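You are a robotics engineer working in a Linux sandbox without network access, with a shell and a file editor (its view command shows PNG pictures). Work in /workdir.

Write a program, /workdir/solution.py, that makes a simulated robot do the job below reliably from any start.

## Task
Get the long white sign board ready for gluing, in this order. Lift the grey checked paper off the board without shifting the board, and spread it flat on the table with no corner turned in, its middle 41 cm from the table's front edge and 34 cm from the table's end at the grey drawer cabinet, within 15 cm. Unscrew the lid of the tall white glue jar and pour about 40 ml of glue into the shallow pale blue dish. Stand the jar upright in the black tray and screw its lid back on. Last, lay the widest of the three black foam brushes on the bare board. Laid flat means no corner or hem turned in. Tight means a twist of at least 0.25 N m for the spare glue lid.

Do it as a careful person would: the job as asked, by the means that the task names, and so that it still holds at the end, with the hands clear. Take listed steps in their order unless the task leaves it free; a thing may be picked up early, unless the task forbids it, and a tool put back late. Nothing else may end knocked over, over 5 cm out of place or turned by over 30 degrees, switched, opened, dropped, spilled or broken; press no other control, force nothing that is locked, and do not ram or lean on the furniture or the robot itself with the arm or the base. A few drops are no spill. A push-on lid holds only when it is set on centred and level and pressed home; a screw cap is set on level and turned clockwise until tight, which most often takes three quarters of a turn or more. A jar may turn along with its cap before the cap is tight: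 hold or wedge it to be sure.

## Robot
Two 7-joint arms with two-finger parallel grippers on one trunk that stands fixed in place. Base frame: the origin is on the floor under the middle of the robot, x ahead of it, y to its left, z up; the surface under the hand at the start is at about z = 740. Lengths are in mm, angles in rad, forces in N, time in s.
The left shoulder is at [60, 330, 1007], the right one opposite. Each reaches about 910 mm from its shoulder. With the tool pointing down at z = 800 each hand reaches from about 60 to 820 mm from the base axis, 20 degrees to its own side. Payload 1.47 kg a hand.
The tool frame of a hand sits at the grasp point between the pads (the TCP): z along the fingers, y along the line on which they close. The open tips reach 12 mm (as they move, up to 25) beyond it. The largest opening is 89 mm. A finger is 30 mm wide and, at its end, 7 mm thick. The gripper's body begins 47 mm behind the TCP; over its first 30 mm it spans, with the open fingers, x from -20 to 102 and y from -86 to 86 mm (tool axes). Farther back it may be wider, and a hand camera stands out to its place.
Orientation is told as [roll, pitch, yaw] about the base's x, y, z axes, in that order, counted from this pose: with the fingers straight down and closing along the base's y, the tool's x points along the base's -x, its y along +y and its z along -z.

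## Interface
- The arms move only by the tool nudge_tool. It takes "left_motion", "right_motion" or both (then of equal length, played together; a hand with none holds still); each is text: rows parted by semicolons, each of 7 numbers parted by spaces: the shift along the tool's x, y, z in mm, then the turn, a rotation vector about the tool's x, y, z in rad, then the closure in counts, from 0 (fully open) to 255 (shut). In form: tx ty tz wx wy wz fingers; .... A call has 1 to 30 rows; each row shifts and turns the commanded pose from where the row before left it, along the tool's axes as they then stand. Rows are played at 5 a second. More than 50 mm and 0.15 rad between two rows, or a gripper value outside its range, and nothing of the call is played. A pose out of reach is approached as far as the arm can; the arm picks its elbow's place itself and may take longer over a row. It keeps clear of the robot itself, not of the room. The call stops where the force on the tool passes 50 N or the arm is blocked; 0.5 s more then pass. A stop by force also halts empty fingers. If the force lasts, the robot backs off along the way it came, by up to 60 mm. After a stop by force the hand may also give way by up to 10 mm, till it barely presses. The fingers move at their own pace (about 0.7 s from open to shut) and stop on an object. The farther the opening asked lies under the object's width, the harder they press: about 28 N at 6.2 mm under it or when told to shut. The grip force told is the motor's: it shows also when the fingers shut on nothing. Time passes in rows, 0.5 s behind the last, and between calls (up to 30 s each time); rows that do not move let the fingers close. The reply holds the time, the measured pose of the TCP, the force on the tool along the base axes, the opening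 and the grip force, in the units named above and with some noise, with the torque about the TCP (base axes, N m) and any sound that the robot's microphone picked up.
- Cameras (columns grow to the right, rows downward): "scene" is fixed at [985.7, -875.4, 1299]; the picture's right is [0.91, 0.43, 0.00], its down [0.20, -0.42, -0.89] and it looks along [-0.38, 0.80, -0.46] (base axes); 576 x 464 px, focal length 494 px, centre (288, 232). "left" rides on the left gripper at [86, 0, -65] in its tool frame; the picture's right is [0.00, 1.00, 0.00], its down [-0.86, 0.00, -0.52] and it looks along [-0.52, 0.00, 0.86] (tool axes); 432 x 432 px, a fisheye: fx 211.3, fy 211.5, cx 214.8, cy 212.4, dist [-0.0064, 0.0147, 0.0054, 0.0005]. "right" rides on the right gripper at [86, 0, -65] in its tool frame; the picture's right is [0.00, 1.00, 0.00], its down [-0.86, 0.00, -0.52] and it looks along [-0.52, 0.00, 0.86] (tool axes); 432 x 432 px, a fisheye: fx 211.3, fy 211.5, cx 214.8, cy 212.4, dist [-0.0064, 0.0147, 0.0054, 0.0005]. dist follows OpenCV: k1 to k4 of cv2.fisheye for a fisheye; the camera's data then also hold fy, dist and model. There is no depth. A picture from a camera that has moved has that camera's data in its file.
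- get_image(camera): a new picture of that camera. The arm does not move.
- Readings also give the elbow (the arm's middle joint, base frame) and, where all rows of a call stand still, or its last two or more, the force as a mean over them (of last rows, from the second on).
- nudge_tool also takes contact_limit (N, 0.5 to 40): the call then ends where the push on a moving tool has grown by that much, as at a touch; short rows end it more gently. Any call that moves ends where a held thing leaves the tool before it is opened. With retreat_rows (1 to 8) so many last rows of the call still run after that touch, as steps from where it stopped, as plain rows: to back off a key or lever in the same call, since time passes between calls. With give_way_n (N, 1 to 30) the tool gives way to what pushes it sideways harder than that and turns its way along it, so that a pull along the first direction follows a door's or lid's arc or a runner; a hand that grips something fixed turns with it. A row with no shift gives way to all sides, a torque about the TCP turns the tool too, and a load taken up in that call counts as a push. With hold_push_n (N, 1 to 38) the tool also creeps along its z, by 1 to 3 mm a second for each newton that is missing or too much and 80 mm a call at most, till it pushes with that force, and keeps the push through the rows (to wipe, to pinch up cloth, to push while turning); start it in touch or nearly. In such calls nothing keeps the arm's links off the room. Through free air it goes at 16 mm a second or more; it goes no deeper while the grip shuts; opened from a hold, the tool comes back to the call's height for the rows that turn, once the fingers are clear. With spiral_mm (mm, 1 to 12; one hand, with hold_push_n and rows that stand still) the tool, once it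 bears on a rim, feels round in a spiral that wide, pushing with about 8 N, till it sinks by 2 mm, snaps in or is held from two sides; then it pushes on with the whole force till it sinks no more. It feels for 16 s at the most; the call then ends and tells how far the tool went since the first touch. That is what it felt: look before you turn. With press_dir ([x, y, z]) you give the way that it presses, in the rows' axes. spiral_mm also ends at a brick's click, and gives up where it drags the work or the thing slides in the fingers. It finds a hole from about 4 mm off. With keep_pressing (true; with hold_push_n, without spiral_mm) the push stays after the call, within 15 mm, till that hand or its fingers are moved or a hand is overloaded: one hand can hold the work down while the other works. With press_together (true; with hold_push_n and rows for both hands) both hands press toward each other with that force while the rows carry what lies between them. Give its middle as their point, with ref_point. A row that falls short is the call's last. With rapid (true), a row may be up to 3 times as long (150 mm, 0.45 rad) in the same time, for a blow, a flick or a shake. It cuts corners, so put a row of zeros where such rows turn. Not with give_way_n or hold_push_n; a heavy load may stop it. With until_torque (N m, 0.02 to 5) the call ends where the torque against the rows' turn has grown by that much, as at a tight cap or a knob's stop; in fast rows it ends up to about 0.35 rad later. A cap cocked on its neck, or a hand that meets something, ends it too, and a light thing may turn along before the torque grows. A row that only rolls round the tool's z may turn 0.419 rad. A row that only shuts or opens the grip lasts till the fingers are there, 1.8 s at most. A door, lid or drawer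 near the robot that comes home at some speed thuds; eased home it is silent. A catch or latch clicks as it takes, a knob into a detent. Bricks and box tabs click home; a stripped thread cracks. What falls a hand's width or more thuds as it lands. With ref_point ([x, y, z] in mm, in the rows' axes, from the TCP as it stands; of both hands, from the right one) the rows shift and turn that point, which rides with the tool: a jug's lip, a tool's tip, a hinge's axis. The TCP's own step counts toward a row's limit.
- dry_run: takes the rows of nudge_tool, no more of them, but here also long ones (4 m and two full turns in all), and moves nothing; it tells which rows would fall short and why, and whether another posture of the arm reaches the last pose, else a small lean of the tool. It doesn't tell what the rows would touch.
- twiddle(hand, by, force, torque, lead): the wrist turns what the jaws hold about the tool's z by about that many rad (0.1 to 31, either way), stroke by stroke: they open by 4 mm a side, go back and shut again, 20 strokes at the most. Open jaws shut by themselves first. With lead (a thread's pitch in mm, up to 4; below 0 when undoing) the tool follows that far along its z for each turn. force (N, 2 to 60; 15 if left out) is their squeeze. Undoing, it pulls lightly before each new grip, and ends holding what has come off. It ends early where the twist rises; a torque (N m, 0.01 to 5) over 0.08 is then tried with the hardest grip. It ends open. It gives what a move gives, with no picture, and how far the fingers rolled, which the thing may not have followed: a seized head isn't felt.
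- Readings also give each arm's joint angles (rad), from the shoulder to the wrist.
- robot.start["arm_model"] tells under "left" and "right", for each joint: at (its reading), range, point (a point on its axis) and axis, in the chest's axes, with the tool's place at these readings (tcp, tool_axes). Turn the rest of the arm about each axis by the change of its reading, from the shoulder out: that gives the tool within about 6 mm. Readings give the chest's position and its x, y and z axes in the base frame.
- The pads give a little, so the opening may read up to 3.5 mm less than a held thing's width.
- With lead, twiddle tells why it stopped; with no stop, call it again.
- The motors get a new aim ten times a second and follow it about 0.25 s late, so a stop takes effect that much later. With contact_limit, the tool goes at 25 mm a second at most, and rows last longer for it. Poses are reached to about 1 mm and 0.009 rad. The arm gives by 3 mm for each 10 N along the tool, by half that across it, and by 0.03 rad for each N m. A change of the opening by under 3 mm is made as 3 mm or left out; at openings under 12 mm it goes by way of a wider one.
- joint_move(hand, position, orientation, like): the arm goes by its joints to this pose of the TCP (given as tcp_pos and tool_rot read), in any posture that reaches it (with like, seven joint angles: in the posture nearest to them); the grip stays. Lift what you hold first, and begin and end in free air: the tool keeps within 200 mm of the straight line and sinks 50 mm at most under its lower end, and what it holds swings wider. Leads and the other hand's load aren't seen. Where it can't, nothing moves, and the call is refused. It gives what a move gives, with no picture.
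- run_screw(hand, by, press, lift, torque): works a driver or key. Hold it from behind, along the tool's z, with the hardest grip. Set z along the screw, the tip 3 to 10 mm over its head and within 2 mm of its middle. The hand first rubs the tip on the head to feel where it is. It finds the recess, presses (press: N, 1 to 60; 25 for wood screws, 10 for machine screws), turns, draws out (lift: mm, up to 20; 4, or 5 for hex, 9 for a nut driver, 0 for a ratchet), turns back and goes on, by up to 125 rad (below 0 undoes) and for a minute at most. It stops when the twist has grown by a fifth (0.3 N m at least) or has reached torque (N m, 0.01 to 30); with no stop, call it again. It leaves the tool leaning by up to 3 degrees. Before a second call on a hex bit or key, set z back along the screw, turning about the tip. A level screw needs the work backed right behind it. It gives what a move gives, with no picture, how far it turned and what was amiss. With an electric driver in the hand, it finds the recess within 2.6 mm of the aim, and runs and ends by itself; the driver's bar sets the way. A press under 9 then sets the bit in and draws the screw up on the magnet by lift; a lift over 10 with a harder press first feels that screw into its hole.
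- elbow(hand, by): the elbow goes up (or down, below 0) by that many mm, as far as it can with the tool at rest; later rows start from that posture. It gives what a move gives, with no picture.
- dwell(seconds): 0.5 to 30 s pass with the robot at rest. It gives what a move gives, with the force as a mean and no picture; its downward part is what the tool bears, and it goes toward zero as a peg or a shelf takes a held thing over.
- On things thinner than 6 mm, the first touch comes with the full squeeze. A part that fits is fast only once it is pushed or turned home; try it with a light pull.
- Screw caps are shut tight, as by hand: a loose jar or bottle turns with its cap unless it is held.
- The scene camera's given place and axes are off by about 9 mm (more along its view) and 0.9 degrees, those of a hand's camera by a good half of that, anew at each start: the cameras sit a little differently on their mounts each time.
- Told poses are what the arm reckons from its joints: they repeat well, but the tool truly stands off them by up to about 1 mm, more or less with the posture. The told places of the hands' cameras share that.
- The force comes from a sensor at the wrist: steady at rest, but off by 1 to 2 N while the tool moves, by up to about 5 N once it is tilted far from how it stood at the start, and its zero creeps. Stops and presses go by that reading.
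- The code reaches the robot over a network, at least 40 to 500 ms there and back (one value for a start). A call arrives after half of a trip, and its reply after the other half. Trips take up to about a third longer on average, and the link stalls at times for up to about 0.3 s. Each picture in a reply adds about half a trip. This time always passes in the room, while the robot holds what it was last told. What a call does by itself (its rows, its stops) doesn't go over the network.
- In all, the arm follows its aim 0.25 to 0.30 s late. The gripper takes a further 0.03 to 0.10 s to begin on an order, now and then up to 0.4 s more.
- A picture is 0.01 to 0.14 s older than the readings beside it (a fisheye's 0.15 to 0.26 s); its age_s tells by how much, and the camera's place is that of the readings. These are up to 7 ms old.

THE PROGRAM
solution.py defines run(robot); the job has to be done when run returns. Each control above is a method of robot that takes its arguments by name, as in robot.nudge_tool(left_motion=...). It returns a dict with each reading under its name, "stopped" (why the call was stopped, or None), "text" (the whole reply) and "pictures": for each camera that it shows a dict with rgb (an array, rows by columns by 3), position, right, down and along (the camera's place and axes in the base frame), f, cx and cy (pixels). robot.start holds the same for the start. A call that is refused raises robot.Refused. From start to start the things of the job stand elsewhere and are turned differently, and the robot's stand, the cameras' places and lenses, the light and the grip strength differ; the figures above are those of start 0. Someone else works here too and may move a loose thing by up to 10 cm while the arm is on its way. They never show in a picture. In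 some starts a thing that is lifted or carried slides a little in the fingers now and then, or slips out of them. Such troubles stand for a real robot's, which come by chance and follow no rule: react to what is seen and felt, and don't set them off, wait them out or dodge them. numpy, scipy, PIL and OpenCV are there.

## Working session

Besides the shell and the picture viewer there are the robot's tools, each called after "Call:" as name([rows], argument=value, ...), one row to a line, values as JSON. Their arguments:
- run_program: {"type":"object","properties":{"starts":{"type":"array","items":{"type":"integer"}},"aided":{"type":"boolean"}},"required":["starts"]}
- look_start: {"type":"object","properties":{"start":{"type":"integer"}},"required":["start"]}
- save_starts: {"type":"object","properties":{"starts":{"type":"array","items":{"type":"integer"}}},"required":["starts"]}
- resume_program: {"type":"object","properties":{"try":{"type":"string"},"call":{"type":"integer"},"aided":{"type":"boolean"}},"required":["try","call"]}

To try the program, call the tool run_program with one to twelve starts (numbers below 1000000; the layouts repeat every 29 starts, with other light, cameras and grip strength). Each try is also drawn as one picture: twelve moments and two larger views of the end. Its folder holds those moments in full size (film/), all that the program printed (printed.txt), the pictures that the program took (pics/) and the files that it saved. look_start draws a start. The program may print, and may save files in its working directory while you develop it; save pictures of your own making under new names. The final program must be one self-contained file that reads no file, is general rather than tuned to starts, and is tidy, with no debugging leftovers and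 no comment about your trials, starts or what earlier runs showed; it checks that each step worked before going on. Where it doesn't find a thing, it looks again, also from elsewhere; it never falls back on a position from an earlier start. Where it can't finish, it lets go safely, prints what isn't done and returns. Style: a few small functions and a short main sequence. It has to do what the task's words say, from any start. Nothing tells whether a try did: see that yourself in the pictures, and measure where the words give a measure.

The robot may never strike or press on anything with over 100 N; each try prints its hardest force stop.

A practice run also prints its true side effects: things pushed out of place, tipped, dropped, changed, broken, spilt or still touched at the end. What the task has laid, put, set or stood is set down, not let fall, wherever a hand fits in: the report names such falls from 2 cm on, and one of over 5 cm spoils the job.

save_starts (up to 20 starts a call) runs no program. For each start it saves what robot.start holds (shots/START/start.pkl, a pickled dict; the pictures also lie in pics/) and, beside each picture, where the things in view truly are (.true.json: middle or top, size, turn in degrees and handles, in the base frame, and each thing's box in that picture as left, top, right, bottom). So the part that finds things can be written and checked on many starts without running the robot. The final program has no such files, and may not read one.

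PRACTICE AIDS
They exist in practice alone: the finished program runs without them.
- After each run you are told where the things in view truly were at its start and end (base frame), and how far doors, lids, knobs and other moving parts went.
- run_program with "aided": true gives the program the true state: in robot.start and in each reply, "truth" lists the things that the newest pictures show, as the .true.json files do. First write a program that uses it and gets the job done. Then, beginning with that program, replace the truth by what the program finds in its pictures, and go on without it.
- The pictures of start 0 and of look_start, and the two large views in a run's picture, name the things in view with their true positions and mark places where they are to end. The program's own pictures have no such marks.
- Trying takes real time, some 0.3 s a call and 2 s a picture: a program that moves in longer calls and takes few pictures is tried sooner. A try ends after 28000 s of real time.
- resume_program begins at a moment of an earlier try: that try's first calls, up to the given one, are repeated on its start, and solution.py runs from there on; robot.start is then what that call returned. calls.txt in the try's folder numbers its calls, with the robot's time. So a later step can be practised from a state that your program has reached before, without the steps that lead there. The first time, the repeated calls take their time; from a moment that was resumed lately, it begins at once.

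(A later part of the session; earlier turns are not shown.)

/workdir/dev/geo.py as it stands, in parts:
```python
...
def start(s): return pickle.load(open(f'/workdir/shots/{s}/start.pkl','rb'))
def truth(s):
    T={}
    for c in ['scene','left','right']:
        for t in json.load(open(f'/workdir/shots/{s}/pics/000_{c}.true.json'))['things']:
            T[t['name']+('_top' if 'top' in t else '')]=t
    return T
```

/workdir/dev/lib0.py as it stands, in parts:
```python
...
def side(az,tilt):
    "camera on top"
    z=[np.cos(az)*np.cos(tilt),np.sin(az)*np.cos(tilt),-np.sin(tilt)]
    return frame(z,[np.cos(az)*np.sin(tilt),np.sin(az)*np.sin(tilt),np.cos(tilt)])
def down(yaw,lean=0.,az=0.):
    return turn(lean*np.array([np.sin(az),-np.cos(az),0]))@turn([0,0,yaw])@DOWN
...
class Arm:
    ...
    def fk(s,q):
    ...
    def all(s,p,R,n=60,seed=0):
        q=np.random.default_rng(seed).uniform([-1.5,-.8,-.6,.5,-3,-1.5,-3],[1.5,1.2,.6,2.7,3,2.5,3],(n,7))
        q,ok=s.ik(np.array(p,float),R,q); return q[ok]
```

```bash
cd /workdir/dev; cat > k2.py <<'E'
from geo import start; from lib0 import *
st=start(0); A=Arm(st,'left'); B=Arm(st,'right')
np.set_printoptions(linewidth=200,suppress=True)
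for P in [(400,-150),(480,-60),(280,-400),(440,-380),(336,237),(260,0)]:
  rad=np.arctan2(P[1]-330,P[0]-60); print(P,'radial %.2f'%rad)
  for da in (1.2,.8,.4,0,-.3,-.5,-.8,-1.2,-1.6):
    R=side(rad+da,.175); p=np.array([*P,799.])-10*R[:,2]
    Q=A.all(p,R,400); 
    if len(Q):
      _,_,pts,_=A.fk(Q); m=np.minimum(Q-A.lo,A.hi-Q).min(1); ok=(pts[:,5,2]>830)&(pts[:,3,2]>1050)&(abs(Q[:,2])<1.5)
    if not len(Q) or not ok.any(): print('   ',da,'none'); continue
    i=np.argmax(np.where(ok,np.minimum(m,.45)+pts[:,3,2]/2000,-9)); print('   ',da,np.round(Q[i],2),'m %.2f'%m[i],'elbow',np.round(pts[i,3]),'wrist',np.round(pts[i,5]))
for a in (A,B):
  print(np.round(a.pt),np.round(a.at,2),np.round(a.tcp))
  Q=a.all([450,0,799.],side(-1.6 if a is A else 1.6,.175),300); _,_,pts,_=a.fk(Q); print(np.round(Q[np.argmax(np.where((pts[:,5,2]>830)&(abs(Q[:,2])<1.5),pts[:,3,2],0))],2))
E
python3 k2.py
```

```text
(400, -150) radial -0.95
    1.2 [ 1.38  0.88  0.    1.7  -1.43  1.45  2.57] m 0.48 elbow [ 109.   76. 1154.] wrist [ 156. -169.  907.]
    0.8 [ 0.67  0.85  0.7   2.1  -2.18  1.65  2.6 ] m 0.45 elbow [ 233.  150. 1170.] wrist [167. -74. 908.]
    0.4 [ 0.46  0.72  0.68  2.33 -2.65  1.4   2.66] m 0.39 elbow [ 246.  201. 1201.] wrist [213.   7. 910.]
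    0 [-0.3   1.18  1.06  2.34  2.88  1.02  2.21] m 0.17 elbow [ 342.  368. 1093.] wrist [308.  85. 888.]
    -0.3 [-0.42  1.3   1.13  2.19  2.54  0.55  2.31] m 0.51 elbow [ 343.  404. 1065.] wrist [378.  99. 894.]
    -0.5 [ 1.51  0.81 -0.79  2.3   2.58  1.52 -2.58] m 0.48 elbow [ 112.   94. 1181.] wrist [331.  85. 907.]
    -0.8 [ 1.24  0.85 -0.7   2.1   2.18  1.65 -2.6 ] m 0.45 elbow [ 172.  108. 1170.] wrist [406.  95. 908.]
    -1.2 [ 0.52  0.88  0.01  1.7   1.42  1.45 -2.57] m 0.48 elbow [ 285.  201. 1154.] wrist [499.  74. 907.]
    -1.6 [ 0.51  1.17  0.04  1.14  1.1   1.75 -2.39] m 0.67 elbow [ 313.  187. 1072.] wrist [574.  28. 898.]
(480, -60) radial -0.75
    1.2 [ 1.19  0.85  0.    1.76 -1.42  1.46  2.6 ] m 0.45 elbow [ 156.   95. 1162.] wrist [ 246. -130.  908.]
    0.8 [ 0.39  0.88  0.78  2.16 -2.21  1.72  2.6 ] m 0.46 elbow [ 276.  201. 1166.] wrist [237. -33. 908.]
    0.4 [ 0.26  0.69  0.68  2.39 -2.64  1.43  2.69] m 0.37 elbow [ 263.  243. 1207.] wrist [265.  54. 911.]
    0 [-0.55  1.2   1.07  2.4   2.86  1.03  2.18] m 0.19 elbow [ 325.  439. 1088.] wrist [343. 153. 886.]
    -0.3 [-0.51  1.    0.99  2.29  2.49  0.74  2.61] m 0.45 elbow [ 311.  419. 1140.] wrist [393. 169. 908.]
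    -0.5 [ 1.32  0.8  -0.81  2.36  2.58  1.55 -2.59] m 0.46 elbow [ 155.  111. 1185.] wrist [366. 157. 907.]
    -0.8 [ 1.11  0.87 -0.78  2.16  2.21  1.72 -2.6 ] m 0.46 elbow [ 205.  125. 1167.] wrist [435. 181. 908.]
    -1.2 [ 0.31  0.84  0.    1.76  1.42  1.45 -2.6 ] m 0.45 elbow [ 302.  253. 1162.] wrist [533. 179. 908.]
    -1.6 [ 0.3   1.12  0.04  1.23  1.09  1.74 -2.43] m 0.62 elbow [ 334.  245. 1087.] wrist [615. 148. 900.]
(280, -400) radial -1.28
    1.2 none
    0.8 [ 1.54  1.09 -0.03  1.3  -1.83  1.07  2.42] m 0.64 elbow [  71.   47. 1097.] wrist [  87. -243.  900.]
    0.4 [ 1.16  0.95  0.3   1.6  -2.54  0.98  2.59] m 0.46 elbow [ 152.   78. 1136.] wrist [ 156. -189.  908.]
    0 [0.46 1.33 1.01 1.61 2.99 0.71 2.23] m 0.07 elbow [ 302.  162. 1051.] wrist [ 267. -148.  889.]
    -0.3 [ 1.41  0.93 -0.27  1.62  2.68  0.91 -2.67] m 0.37 elbow [ 116.   71. 1142.] wrist [ 248. -159.  911.]
    -0.5 [ 1.22  0.96 -0.13  1.54  2.33  0.97 -2.6 ] m 0.45 elbow [ 159.   79. 1133.] wrist [ 291. -156.  908.]
    -0.8 [ 1.04  1.09 -0.02  1.31  1.86  1.1  -2.41] m 0.64 elbow [ 204.   85. 1097.] wrist [ 354. -163.  899.]
    -1.2 none
    -1.6 none
(440, -380) radial -1.08
    1.2 none
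    0.8 none
    0.4 [ 1.11  1.06  0.12  1.34 -2.43  0.82  2.59] m 0.46 elbow [ 181.   76. 1105.] wrist [ 277. -197.  907.]
    0 [0.45 1.3  0.89 1.37 3.01 0.61 2.36] m 0.04 elbow [ 305.  168. 1052.] wrist [ 372. -140.  897.]
    -0.3 [ 1.15  1.04 -0.21  1.38  2.63  0.79 -2.64] m 0.42 elbow [ 184.   80. 1110.] wrist [ 358. -150.  909.]
    -0.5 [ 0.98  1.09 -0.06  1.29  2.25  0.85 -2.53] m 0.53 elbow [ 221.   96. 1097.] wrist [ 398. -138.  905.]
    -0.8 none
    -1.2 none
    -1.6 none
(336, 237) radial -0.33
    1.2 [ 2.28  0.83 -0.97  2.64 -0.56  0.95  2.62] m 0.44 elbow [ -61.  123. 1183.] wrist [152.  76. 909.]
    0.8 [ 2.68  0.98 -1.07  2.92 -0.71  0.57  2.74] m 0.24 elbow [-150.  175. 1150.] wrist [108. 153. 913.]
    0.4 [ 2.12  0.46 -0.68  3.05 -1.71  1.13 -2.84] m 0.11 elbow [   2.  171. 1252.] wrist [ 98. 196. 915.]
    0 [ 2.71  1.09 -0.6   3.11 -1.88  0.77 -2.13] m 0.04 elbow [-181.  186. 1105.] wrist [ 82. 254. 883.]
    -0.3 [-1.76  0.64  0.84  3.08  1.76  0.95  2.69] m 0.08 elbow [  60.  537. 1221.] wrist [160. 405. 911.]
    -0.5 [-1.32  0.4   0.59  3.    1.62  1.18  2.93] m 0.12 elbow [ 126.  473. 1260.] wrist [185. 424. 917.]
    -0.8 [-2.18  1.18  0.99  2.95  0.2   0.45 -2.39] m 0.21 elbow [ -66.  586. 1092.] wrist [184. 434. 898.]
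    -1.2 [-1.67  0.86  0.99  2.64  0.52  0.92 -2.58] m 0.47 elbow [  80.  575. 1175.] wrist [284. 477. 907.]
    -1.6 [-1.19  0.78  0.77  2.34  0.45  1.28 -2.6 ] m 0.46 elbow [ 180.  533. 1189.] wrist [383. 477. 908.]
(260, 0) radial -1.03
    1.2 [ 2.6   0.84 -0.89  2.4  -0.82  0.96  2.64] m 0.41 elbow [-124.  171. 1178.] wrist [ 16.  -6. 909.]
    0.8 [ 0.25  1.32  1.15  2.74 -2.47  2.47  2.57] m 0.42 elbow [ 328.  211. 1058.] wrist [ 34.  94. 907.]
    0.4 [ 0.35  0.63  0.93  2.95 -2.55  1.85  2.85] m 0.21 elbow [ 232.  222. 1225.] wrist [ 78. 158. 915.]
    0 [ 2.8   1.08 -0.88  2.95 -2.47  1.15 -2.16] m 0.21 elbow [-185.  201. 1116.] wrist [ 79. 177. 885.]
    -0.3 [-0.98  1.18  1.05  2.8   2.2   0.58  2.31] m 0.35 elbow [ 253.  539. 1094.] wrist [255. 250. 894.]
    -0.5 [-0.89  0.98  1.1   2.76  1.87  0.59  2.77] m 0.28 elbow [ 258.  501. 1149.] wrist [277. 242. 913.]
    -0.8 [ 1.81  1.35 -1.15  2.74  2.51  2.49 -2.55] m 0.41 elbow [  37.   37. 1051.] wrist [280. 245. 906.]
    -1.2 [-0.61  0.9   0.94  2.41  0.75  0.91 -2.59] m 0.46 elbow [ 288.  437. 1166.] wrist [376. 216. 908.]
    -1.6 [-0.09  0.81  0.57  2.06  0.67  1.38 -2.6 ] m 0.45 elbow [ 304.  324. 1177.] wrist [451. 153. 908.]
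[[  60.  330. 1007.]
 [  60.  330. 1007.]
 [  49.  336. 1300.]
 [  94.  309. 1302.]
 [ 390.  126. 1262.]
 [ 390.  126. 1262.]
 [ 455.   86. 1165.]] [ 0.5  -0.04  0.05  1.95  0.    1.24 -2.59] [ 455.   86. 1016.]
[ 0.27  0.61 -0.01  2.23  1.74  1.34 -2.84]
[[  60. -330. 1007.]
 [  60. -330. 1007.]
 [  10. -204. 1267.]
 [  56. -221. 1284.]
 [ 371. -373. 1318.]
 [ 371. -373. 1318.]
 [ 437. -411. 1221.]] [-1.19 -0.48  0.77  2.05  0.33  1.46  2.62] [ 437. -411. 1071.]
[ 0.27  0.61 -0.01  2.23  1.74  1.34 -2.84]
```

```bash
mkdir -p /workdir/dev/parts; cd /workdir/dev/parts; cat > a_core.py <<'E'
"""Gets the sign board ready for gluing: paper off, glue poured, jar shut in the tray, brush on the board.

Lengths are in mm, angles in rad. A pose is a pair (position of the TCP, matrix of the tool's axes).
"""
import itertools
from dataclasses import dataclass

import cv2
import numpy as np
from scipy import ndimage
from scipy.optimize import least_squares
from scipy.spatial.transform import Rotation

UP = np.array([0.0, 0.0, 1.0])
STRAIGHT_DOWN = np.diag([-1.0, 1.0, -1.0])
CAMERA_MOUNT = np.array([86.0, 0.0, -65.0])
CAMERA_PITCH = 0.545
OPEN, SHUT = 89.0, 0.0

TABLE = 740.0
TRAVEL = TABLE + 230
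PAPER_SIZE = (280.0, 150.0)
PAPER_GOAL = (410.0, 340.0)
BOARD_SIZE, BOARD_TOP = (480.0, 150.0), TABLE + 5
TRAY_SIZE, TRAY_FLOOR, TRAY_TOP = (153.0, 99.0), TABLE + 3, TABLE + 16
DISH_RADIUS, DISH_TOP = 52.0, TABLE + 33
JAR_RADIUS, JAR_HEIGHT = 28.0, 96.0
LID_RADIUS, LID_HEIGHT, LID_ON_JAR = 25.3, 15.0, 99.0
GLUE_ML = 40.0


class Trouble(Exception):
    """A step did not go as planned."""


# ---------------------------------------------------------------- geometry

def turn(vector):
    return Rotation.from_rotvec(vector).as_matrix()


def heading(azimuth):
    return np.array([np.cos(azimuth), np.sin(azimuth), 0.0])


def azimuth_of(vector):
    return float(np.arctan2(vector[1], vector[0]))


def at_height(point, z):
    return np.array([point[0], point[1], z], float)


def apart(a, b):
    return float(np.hypot(a[0] - b[0], a[1] - b[1]))


def pointing(azimuth, lean=0.0):
    """Tool axes with the camera toward azimuth and the fingers leaning that way from straight down."""
    return turn(UP * (azimuth + np.pi)) @ turn([0.0, lean, 0.0]) @ STRAIGHT_DOWN


def raised(pose, z):
    return at_height(pose[0], z), pose[1]


@dataclass
class Spot:
    """Where a thing is: a point of it, and the azimuth of its long axis."""
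    point: np.ndarray
    azimuth: float = 0.0


# ---------------------------------------------------------------- planning

class Kinematics:
    """One arm's geometry, for many postures at once."""

    def __init__(self, start, side):
        model, chest = start["arm_model"][side], np.array(start["chest position"])
        self.zero = np.array(model["at"])
        self.low, self.high = np.array(model["range"]).T
        self.low[3] = max(self.low[3], 0.35)
        self.points = np.array(model["point"]) + chest
        self.axes = np.array(model["axis"])
        self.axes /= np.linalg.norm(self.axes, axis=1, keepdims=True)
        self.tcp, self.tool = np.array(model["tcp"]) + chest, np.array(model["tool_axes"]).T
        self.shoulder = self.points[1]

    def forward(self, q):
        rot, shift, points, axes = np.tile(np.eye(3), (len(q), 1, 1)), 0.0, [], []
        for point, axis, angle in zip(self.points, self.axes, (q - self.zero).T):
            points.append(rot @ point + shift)
            axes.append(rot @ axis)
            rot = rot @ turn(angle[:, None] * axis)
            shift = points[-1] - rot @ point
        return rot @ self.tcp + shift, rot @ self.tool, np.stack(points, 1), np.stack(axes, 1)

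    def solve(self, q, p, rot, rounds):
        """Moves the postures q by least steps to the poses; also gives the joints' places and who arrived."""
        for _ in range(rounds):
            tcp, tool, points, axes = self.forward(q)
            error = np.hstack([(p - tcp) / 300, Rotation.from_matrix(rot @ tool.transpose(0, 2, 1)).as_rotvec()])
            jac = np.concatenate([np.cross(axes, tcp[:, None] - points) / 300, axes], 2)
            step = (jac @ np.linalg.solve(jac.transpose(0, 2, 1) @ jac + 1e-3 * np.eye(6), error[..., None]))[..., 0]
            q = np.clip(q + step / np.maximum(1, np.abs(step).max(1, keepdims=True) / 0.5), self.low, self.high)
        return q, points, np.linalg.norm(error, axis=1) < 0.01

    def seeds(self, p, level):
        """Postures to start the search from, for a level or a downward tool at p."""
        swing = azimuth_of(p - self.shoulder) * -np.sign(self.shoulder[1])
        if level:
            return [[swing + a, 0.8, b, 2.1, 1.5, 1.3, -2.6] for a, b in ((-1.4, 0.9), (-0.9, 0.4), (-0.5, 0), (0.2, -0.5))]
        return [[swing, 0.3, 0, 1.6, 0, 1.2, roll] for roll in (-2, 0, 2)]


def clearance(p, rot, joints, width, things):
    """Least gap between hand or forearm and the things, which are upright cylinders (x, y, radius, top)."""
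    half = width / 2
    balls = np.array([[0, half + 5, 10, 15], [0, -half - 5, 10, 15], [0, half + 8, -18, 17], [0, -half - 8, -18, 17],
                      [0, half + 20, -52, 22], [0, -half - 20, -52, 22], [0, 0, -80, 45], [-20, 0, -100, 38],
                      [0, 0, -140, 45], [0, 0, -195, 45], [0, 0, -250, 48], [88, 0, -70, 30]])
    forearm = [joints[:, 5] + (joints[:, 3] - joints[:, 5]) * k for k in (0, 0.2, 0.4)]
    centres = np.concatenate([p[:, None] + balls[:, :3] @ rot.transpose(0, 2, 1), np.stack(forearm, 1)], 1)
    radii = np.append(balls[:, 3], [55] * 3)
    across = np.linalg.norm(centres[:, :, None, :2] - things[:, :2], axis=3) - things[:, 2]
    above = centres[:, :, None, 2] - things[:, 3]
    gaps = np.hypot(across.clip(0), above.clip(0)).min(2) - radii
    return np.minimum(gaps.min(1), joints[:, 5, 2] - TABLE - 70)


def rehearse(arm, paths, things, width, posture=None):
    """Follows each path (a list of poses) as the arm would, from posture or else from the best one.

    Gives for each path how much room it leaves (1 is ample, 0 none) and the posture at its first pose.
    """
    starts = [[posture] if posture is not None else arm.seeds(path[0][0], path[0][1][2, 2] > -0.3) for path in paths]
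    owner = np.array([i for i, seeds in enumerate(starts) for _ in seeds])
    p = np.array([[pose[0] for pose in path] for path in paths])[owner]
    rot = np.array([[pose[1] for pose in path] for path in paths])[owner]
    columns = [[arm.shoulder[0], side * arm.shoulder[1], 65, arm.shoulder[2] + 40] for side in (1, -1)]
    things = np.array(columns + list(things))

    def advance(q, p, rot, rounds):
        q, joints, arrived = arm.solve(q, p, rot, rounds)
        limits = np.minimum(q - arm.low, arm.high - q).min(1) / 0.3
        elbow = (joints[:, 3, 2] - arm.shoulder[2]) / 50
        room = np.minimum.reduce([limits, elbow, clearance(p, rot, joints, width, things) / 15])
        return q, np.where(arrived, room, -9.0).clip(max=1)

    first, room = advance(np.array([seed for seeds in starts for seed in seeds], float), p[:, 0], rot[:, 0], 30)
    q = first
    for k in range(1, p.shape[1]):
        swing = Rotation.from_matrix(rot[:, k] @ rot[:, k - 1].transpose(0, 2, 1)).as_rotvec()
        shift = p[:, k] - p[:, k - 1]
        steps = int(max(np.abs(shift).max() / 60, np.abs(swing).max() / 0.3)) + 1
        for part in np.arange(1, steps + 1) / steps:
            q, here = advance(q, p[:, k - 1] + shift * part, turn(swing * part) @ rot[:, k - 1], 4)
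            room = np.minimum(room, here)
    merit = room - 0.05 * np.abs(first[:, 2])
    best = [np.flatnonzero(owner == i)[merit[owner == i].argmax()] for i in range(len(paths))]
    return room[best], first[best]


def choose(options, things, width, from_here=False):
    """Picks among options (hand, cost, path) a cheap one with room. Gives hand, path and first posture."""
    rated = []
    for hand in {option[0].side: option[0] for option in options}.values():
        own = [option for option in options if option[0] is hand]
        paths = [[hand.pose] * from_here + path for _, _, path in own]
        rooms, postures = rehearse(hand.arm, paths, things, width, hand.joints if from_here else None)
        rated += [(cost - room, hand, path, q) for (_, cost, path), room, q in zip(own, rooms, postures) if room > 0.2]
    if not rated:
        raise Trouble("no arm has a clear way there")
    return min(rated, key=lambda entry: entry[0])[1:]


# ---------------------------------------------------------------- one hand

class Hand:
    """Moves one hand by poses in the base frame and keeps its latest readings."""

    def __init__(self, robot, side):
        self.robot, self.side = robot, side
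        self.sign = 1 if side == "left" else -1
        self.arm = Kinematics(robot.start, side)
        self.opening = OPEN
        self.camera_error = np.zeros(3)
        self.read(robot.start)

    def read(self, reply):
        side = self.side
        self.p = np.array(reply[side + "_tcp_pos"])
        self.rot = Rotation.from_euler("xyz", reply[side + "_tool_rot"]).as_matrix() @ STRAIGHT_DOWN
        self.joints = np.array(reply[side + "_joint angles"])
        self.force = np.array(reply.get(side + "_mean force", reply[side + "_ft_force"]))
        self.moment = np.array(reply[side + "_moment"])
        self.width = reply[side + "_width"]
        return reply.get("stopped")

    @property
    def pose(self):
        return self.p, self.rot

    def play(self, rows, **options):
        """Plays rows (shift, turn, opening) and gives the reason if they were stopped."""
        for first in range(0, len(rows), 30):
            text = "; ".join("%.3f %.3f %.3f %.5f %.5f %.5f " % (*shift, *swing) + "%.0f" % np.interp(
                opening, [0, 9.9, 18.9, 36.8, 54.1, 72, 88.8], [255, 230, 200, 150, 100, 50, 0])
                for shift, swing, opening in rows[first:first + 30])
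            stopped = self.read(self.robot.nudge_tool(**{self.side + "_motion": text}, **options))
            if stopped:
                return stopped
        return None

    def rows_to(self, poses, step, swing):
        p, rot, rows = self.p, self.rot, []
        for goal, goal_rot in poses:
            spin = Rotation.from_matrix(rot.T @ goal_rot).as_rotvec()
            count = int(max(np.linalg.norm(goal - p) / step, np.linalg.norm(spin) / swing)) + 1
            rows += [((rot @ turn(spin * k / count)).T @ (goal - p) / count, spin / count, self.opening) for k in range(count)]
            p, rot = goal, goal_rot
        return rows

    def move(self, *poses, step=30.0, swing=0.12, within=2.5):
        """Goes straight from pose to pose and makes sure of the last one."""
        for _ in range(3):
            stopped = self.play(self.rows_to(poses, step, swing))
            if stopped:
                raise Trouble(stopped)
            poses = poses[-1:]
            miss = np.linalg.norm(poses[0][0] - self.p)
            if miss < within and Rotation.from_matrix(self.rot.T @ poses[0][1]).magnitude() < 0.02:
                return
        if miss > 3 * within:
            raise Trouble("the %s hand fell short" % self.side)

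    def touch(self, pose, force=3.0):
        """Goes slowly toward pose and tells whether something stopped it."""
        return bool(self.play(self.rows_to([pose], 5.0, 0.05), contact_limit=force))

    def rise(self, z, **options):
        if self.p[2] < z - 3:
            self.move(raised(self.pose, z), **options)

    def travel(self, pose, posture):
        """Goes through the free air above the table to pose, by the joints."""
        self.rise(TRAVEL)
        p, rot = raised(pose, max(pose[0][2], TRAVEL))
        like = self.arm.solve(posture[None], p, rot, 20)[0][0]
        orientation = Rotation.from_matrix(rot @ STRAIGHT_DOWN).as_euler("xyz")
        try:
            self.read(self.robot.joint_move(hand=self.side, position=p.tolist(), orientation=orientation.tolist(),
                                            like=like.tolist()))
        except self.robot.Refused as refusal:
            raise Trouble(str(refusal))
        if np.linalg.norm(pose[0] - self.p) > 2.5:
            self.move(pose)

    def fingers(self, *openings, **options):
        """Takes the fingers through these openings, one a row, with the tool at rest."""
        self.opening = openings[-1]
        return self.play([(np.zeros(3), np.zeros(3), opening) for opening in openings], **options)

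    def grip(self):
        """Shuts the fingers gently and gives the width of what they hold."""
        self.fingers(*np.linspace(self.width, max(self.width - 36, 0), 7)[1:], SHUT, SHUT, SHUT)
        return self.width

    def feel(self):
        self.fingers(*[self.opening] * 3)
        return self.force

    def look(self):
        reply = self.robot.get_image(camera=self.side)
        picture = dict(reply["pictures"][self.side])
        picture["truth"] = reply.get("truth")  # AID
        picture["position"] = np.array(picture["position"]) - self.rot @ self.camera_error
        return picture
E
cat > ../k3.py <<'E'
import sys,time; sys.path.insert(0,'parts')
from geo import start,truth
from a_core import *
np.set_printoptions(linewidth=200,suppress=True,precision=2)
HOLD_LEAN=np.pi/2-0.175
def hold(p,az,foot): return at_height(p,foot+59)-10*heading(az),pointing(az,HOLD_LEAN)
def pour(dish,az,sign,th):
    d=heading(az); e=sign*np.cross(UP,d)
    return at_height(dish,TABLE+112)-e*(37*np.sin(th)+22*np.cos(th)+5)-10*d, turn(-sign*d*th)@pointing(az,HOLD_LEAN)
def lid(p,az): 
    P=at_height(p,TABLE+110); return [(P+[0,0,120],pointing(az)),(P,pointing(az+.55)),(P,pointing(az-.55))]
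st=start(0); A={1:Kinematics(st,'left'),-1:Kinematics(st,'right')}
print(pointing(0.3,0.5),pointing(0))
for s in range(29):
    T=truth(s); J=np.array(T['spare glue jar']['centre']); D=np.array(T['glue dish']['centre']); Y=np.array(T['black drip tray']['centre'])
    things=[[D[0],D[1],52,773]]; out=[]
    t=time.time()
    for sg in (1,-1):
        az=-sg*np.arange(0.7,2.4,0.2)
        l1=rehearse(A[-sg],[lid(J,a) for a in az],things,66)[0]; l3=rehearse(A[-sg],[lid(Y,a) for a in az],things,66)[0]
        combos=[(i,k) for i in range(len(az)) for k in range(len(az))]
        paths=[]
        for i,k in combos:
            a2=(az[i]+az[k])/2
            paths.append([raised(hold(J,az[i],740),920),hold(J,az[i],740),raised(hold(J,az[i],740),852),pour(D,a2,sg,0),pour(D,a2,sg,1.8),pour(D,a2,sg,0),raised(hold(Y,az[k],743),852),hold(Y,az[k],743)])
        r,q=rehearse(A[sg],paths,things,80)
        tot=np.array([min(r[n],l1[i],l3[k]) for n,(i,k) in enumerate(combos)]); n=tot.argmax()
        out.append('%5.2f n=%2d az %5.2f %5.2f'%(tot[n],(tot>0.4).sum(),az[combos[n][0]],az[combos[n][1]]))
    print(s,out,'%.1f'%(time.time()-t))
E
cd ..; python3 k3.py
```

```text
[[ 0.84  0.3   0.46]
 [ 0.26 -0.96  0.14]
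 [ 0.48  0.   -0.88]] [[ 1. -0.  0.]
 [-0. -1.  0.]
 [ 0.  0. -1.]]
0 [' 0.10 n= 0 az -1.30 -1.10', '-9.00 n= 0 az  0.70  0.70'] 0.6
1 [' 0.10 n= 0 az -1.30 -1.70', ' 0.10 n= 0 az  1.30  1.30'] 0.7
2 [' 0.04 n= 0 az -1.30 -1.30', '-9.00 n= 0 az  0.70  0.70'] 0.6
3 [' 0.10 n= 0 az -1.70 -2.30', ' 0.05 n= 0 az  1.50  1.10'] 0.6
4 [' 0.10 n= 0 az -1.10 -1.30', ' 0.10 n= 0 az  1.30  1.30'] 0.6
5 [' 0.10 n= 0 az -1.10 -1.30', ' 0.10 n= 0 az  1.50  1.50'] 0.6
6 [' 0.10 n= 0 az -1.50 -1.50', ' 0.10 n= 0 az  0.90  1.50'] 0.6
7 [' 0.10 n= 0 az -1.70 -1.50', ' 0.10 n= 0 az  1.10  1.30'] 0.6
8 [' 0.10 n= 0 az -1.50 -1.50', '-9.00 n= 0 az  0.70  0.70'] 0.6
9 ['-0.12 n= 0 az -1.10 -1.10', ' 0.10 n= 0 az  0.70  1.50'] 0.6
10 [' 0.10 n= 0 az -1.10 -1.30', ' 0.10 n= 0 az  0.70  1.50'] 0.6
11 [' 0.10 n= 0 az -1.50 -1.50', '-9.00 n= 0 az  0.70  0.70'] 0.6
12 [' 0.10 n= 0 az -1.50 -1.50', '-9.00 n= 0 az  0.70  0.70'] 0.6
13 [' 0.10 n= 0 az -1.30 -1.30', '-9.00 n= 0 az  0.70  0.70'] 0.6
14 [' 0.10 n= 0 az -1.10 -1.30', '-9.00 n= 0 az  0.70  0.70'] 0.6
15 [' 0.10 n= 0 az -1.30 -1.30', '-9.00 n= 0 az  0.70  0.70'] 0.6
16 [' 0.10 n= 0 az -1.50 -1.50', '-9.00 n= 0 az  0.70  0.70'] 0.6
17 [' 0.10 n= 0 az -1.30 -1.30', '-9.00 n= 0 az  0.70  0.70'] 0.6
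18 [' 0.10 n= 0 az -1.30 -1.30', '-9.00 n= 0 az  0.70  0.70'] 0.6
19 [' 0.10 n= 0 az -1.30 -1.10', '-9.00 n= 0 az  0.70  0.70'] 0.6
20 [' 0.10 n= 0 az -1.30 -1.30', '-9.00 n= 0 az  0.70  0.70'] 0.6
21 ['-0.63 n= 0 az -1.10 -1.30', '-9.00 n= 0 az  0.70  0.70'] 0.5
22 [' 0.10 n= 0 az -1.30 -1.70', '-9.00 n= 0 az  0.70  0.70'] 0.6
23 ['-0.29 n= 0 az -1.10 -1.10', ' 0.10 n= 0 az  0.90  1.50'] 0.5
24 [' 0.10 n= 0 az -1.10 -1.30', '-9.00 n= 0 az  0.70  0.70'] 0.6
25 [' 0.10 n= 0 az -1.10 -1.50', ' 0.07 n= 0 az  1.10  1.10'] 0.6
26 [' 0.10 n= 0 az -1.50 -1.50', '-9.00 n= 0 az  0.70  0.70'] 0.6
27 [' 0.10 n= 0 az -1.10 -1.30', '-9.00 n= 0 az  0.70  0.70'] 0.6
28 [' 0.10 n= 0 az -1.10 -1.30', ' 0.10 n= 0 az  0.70  1.50'] 0.6
```

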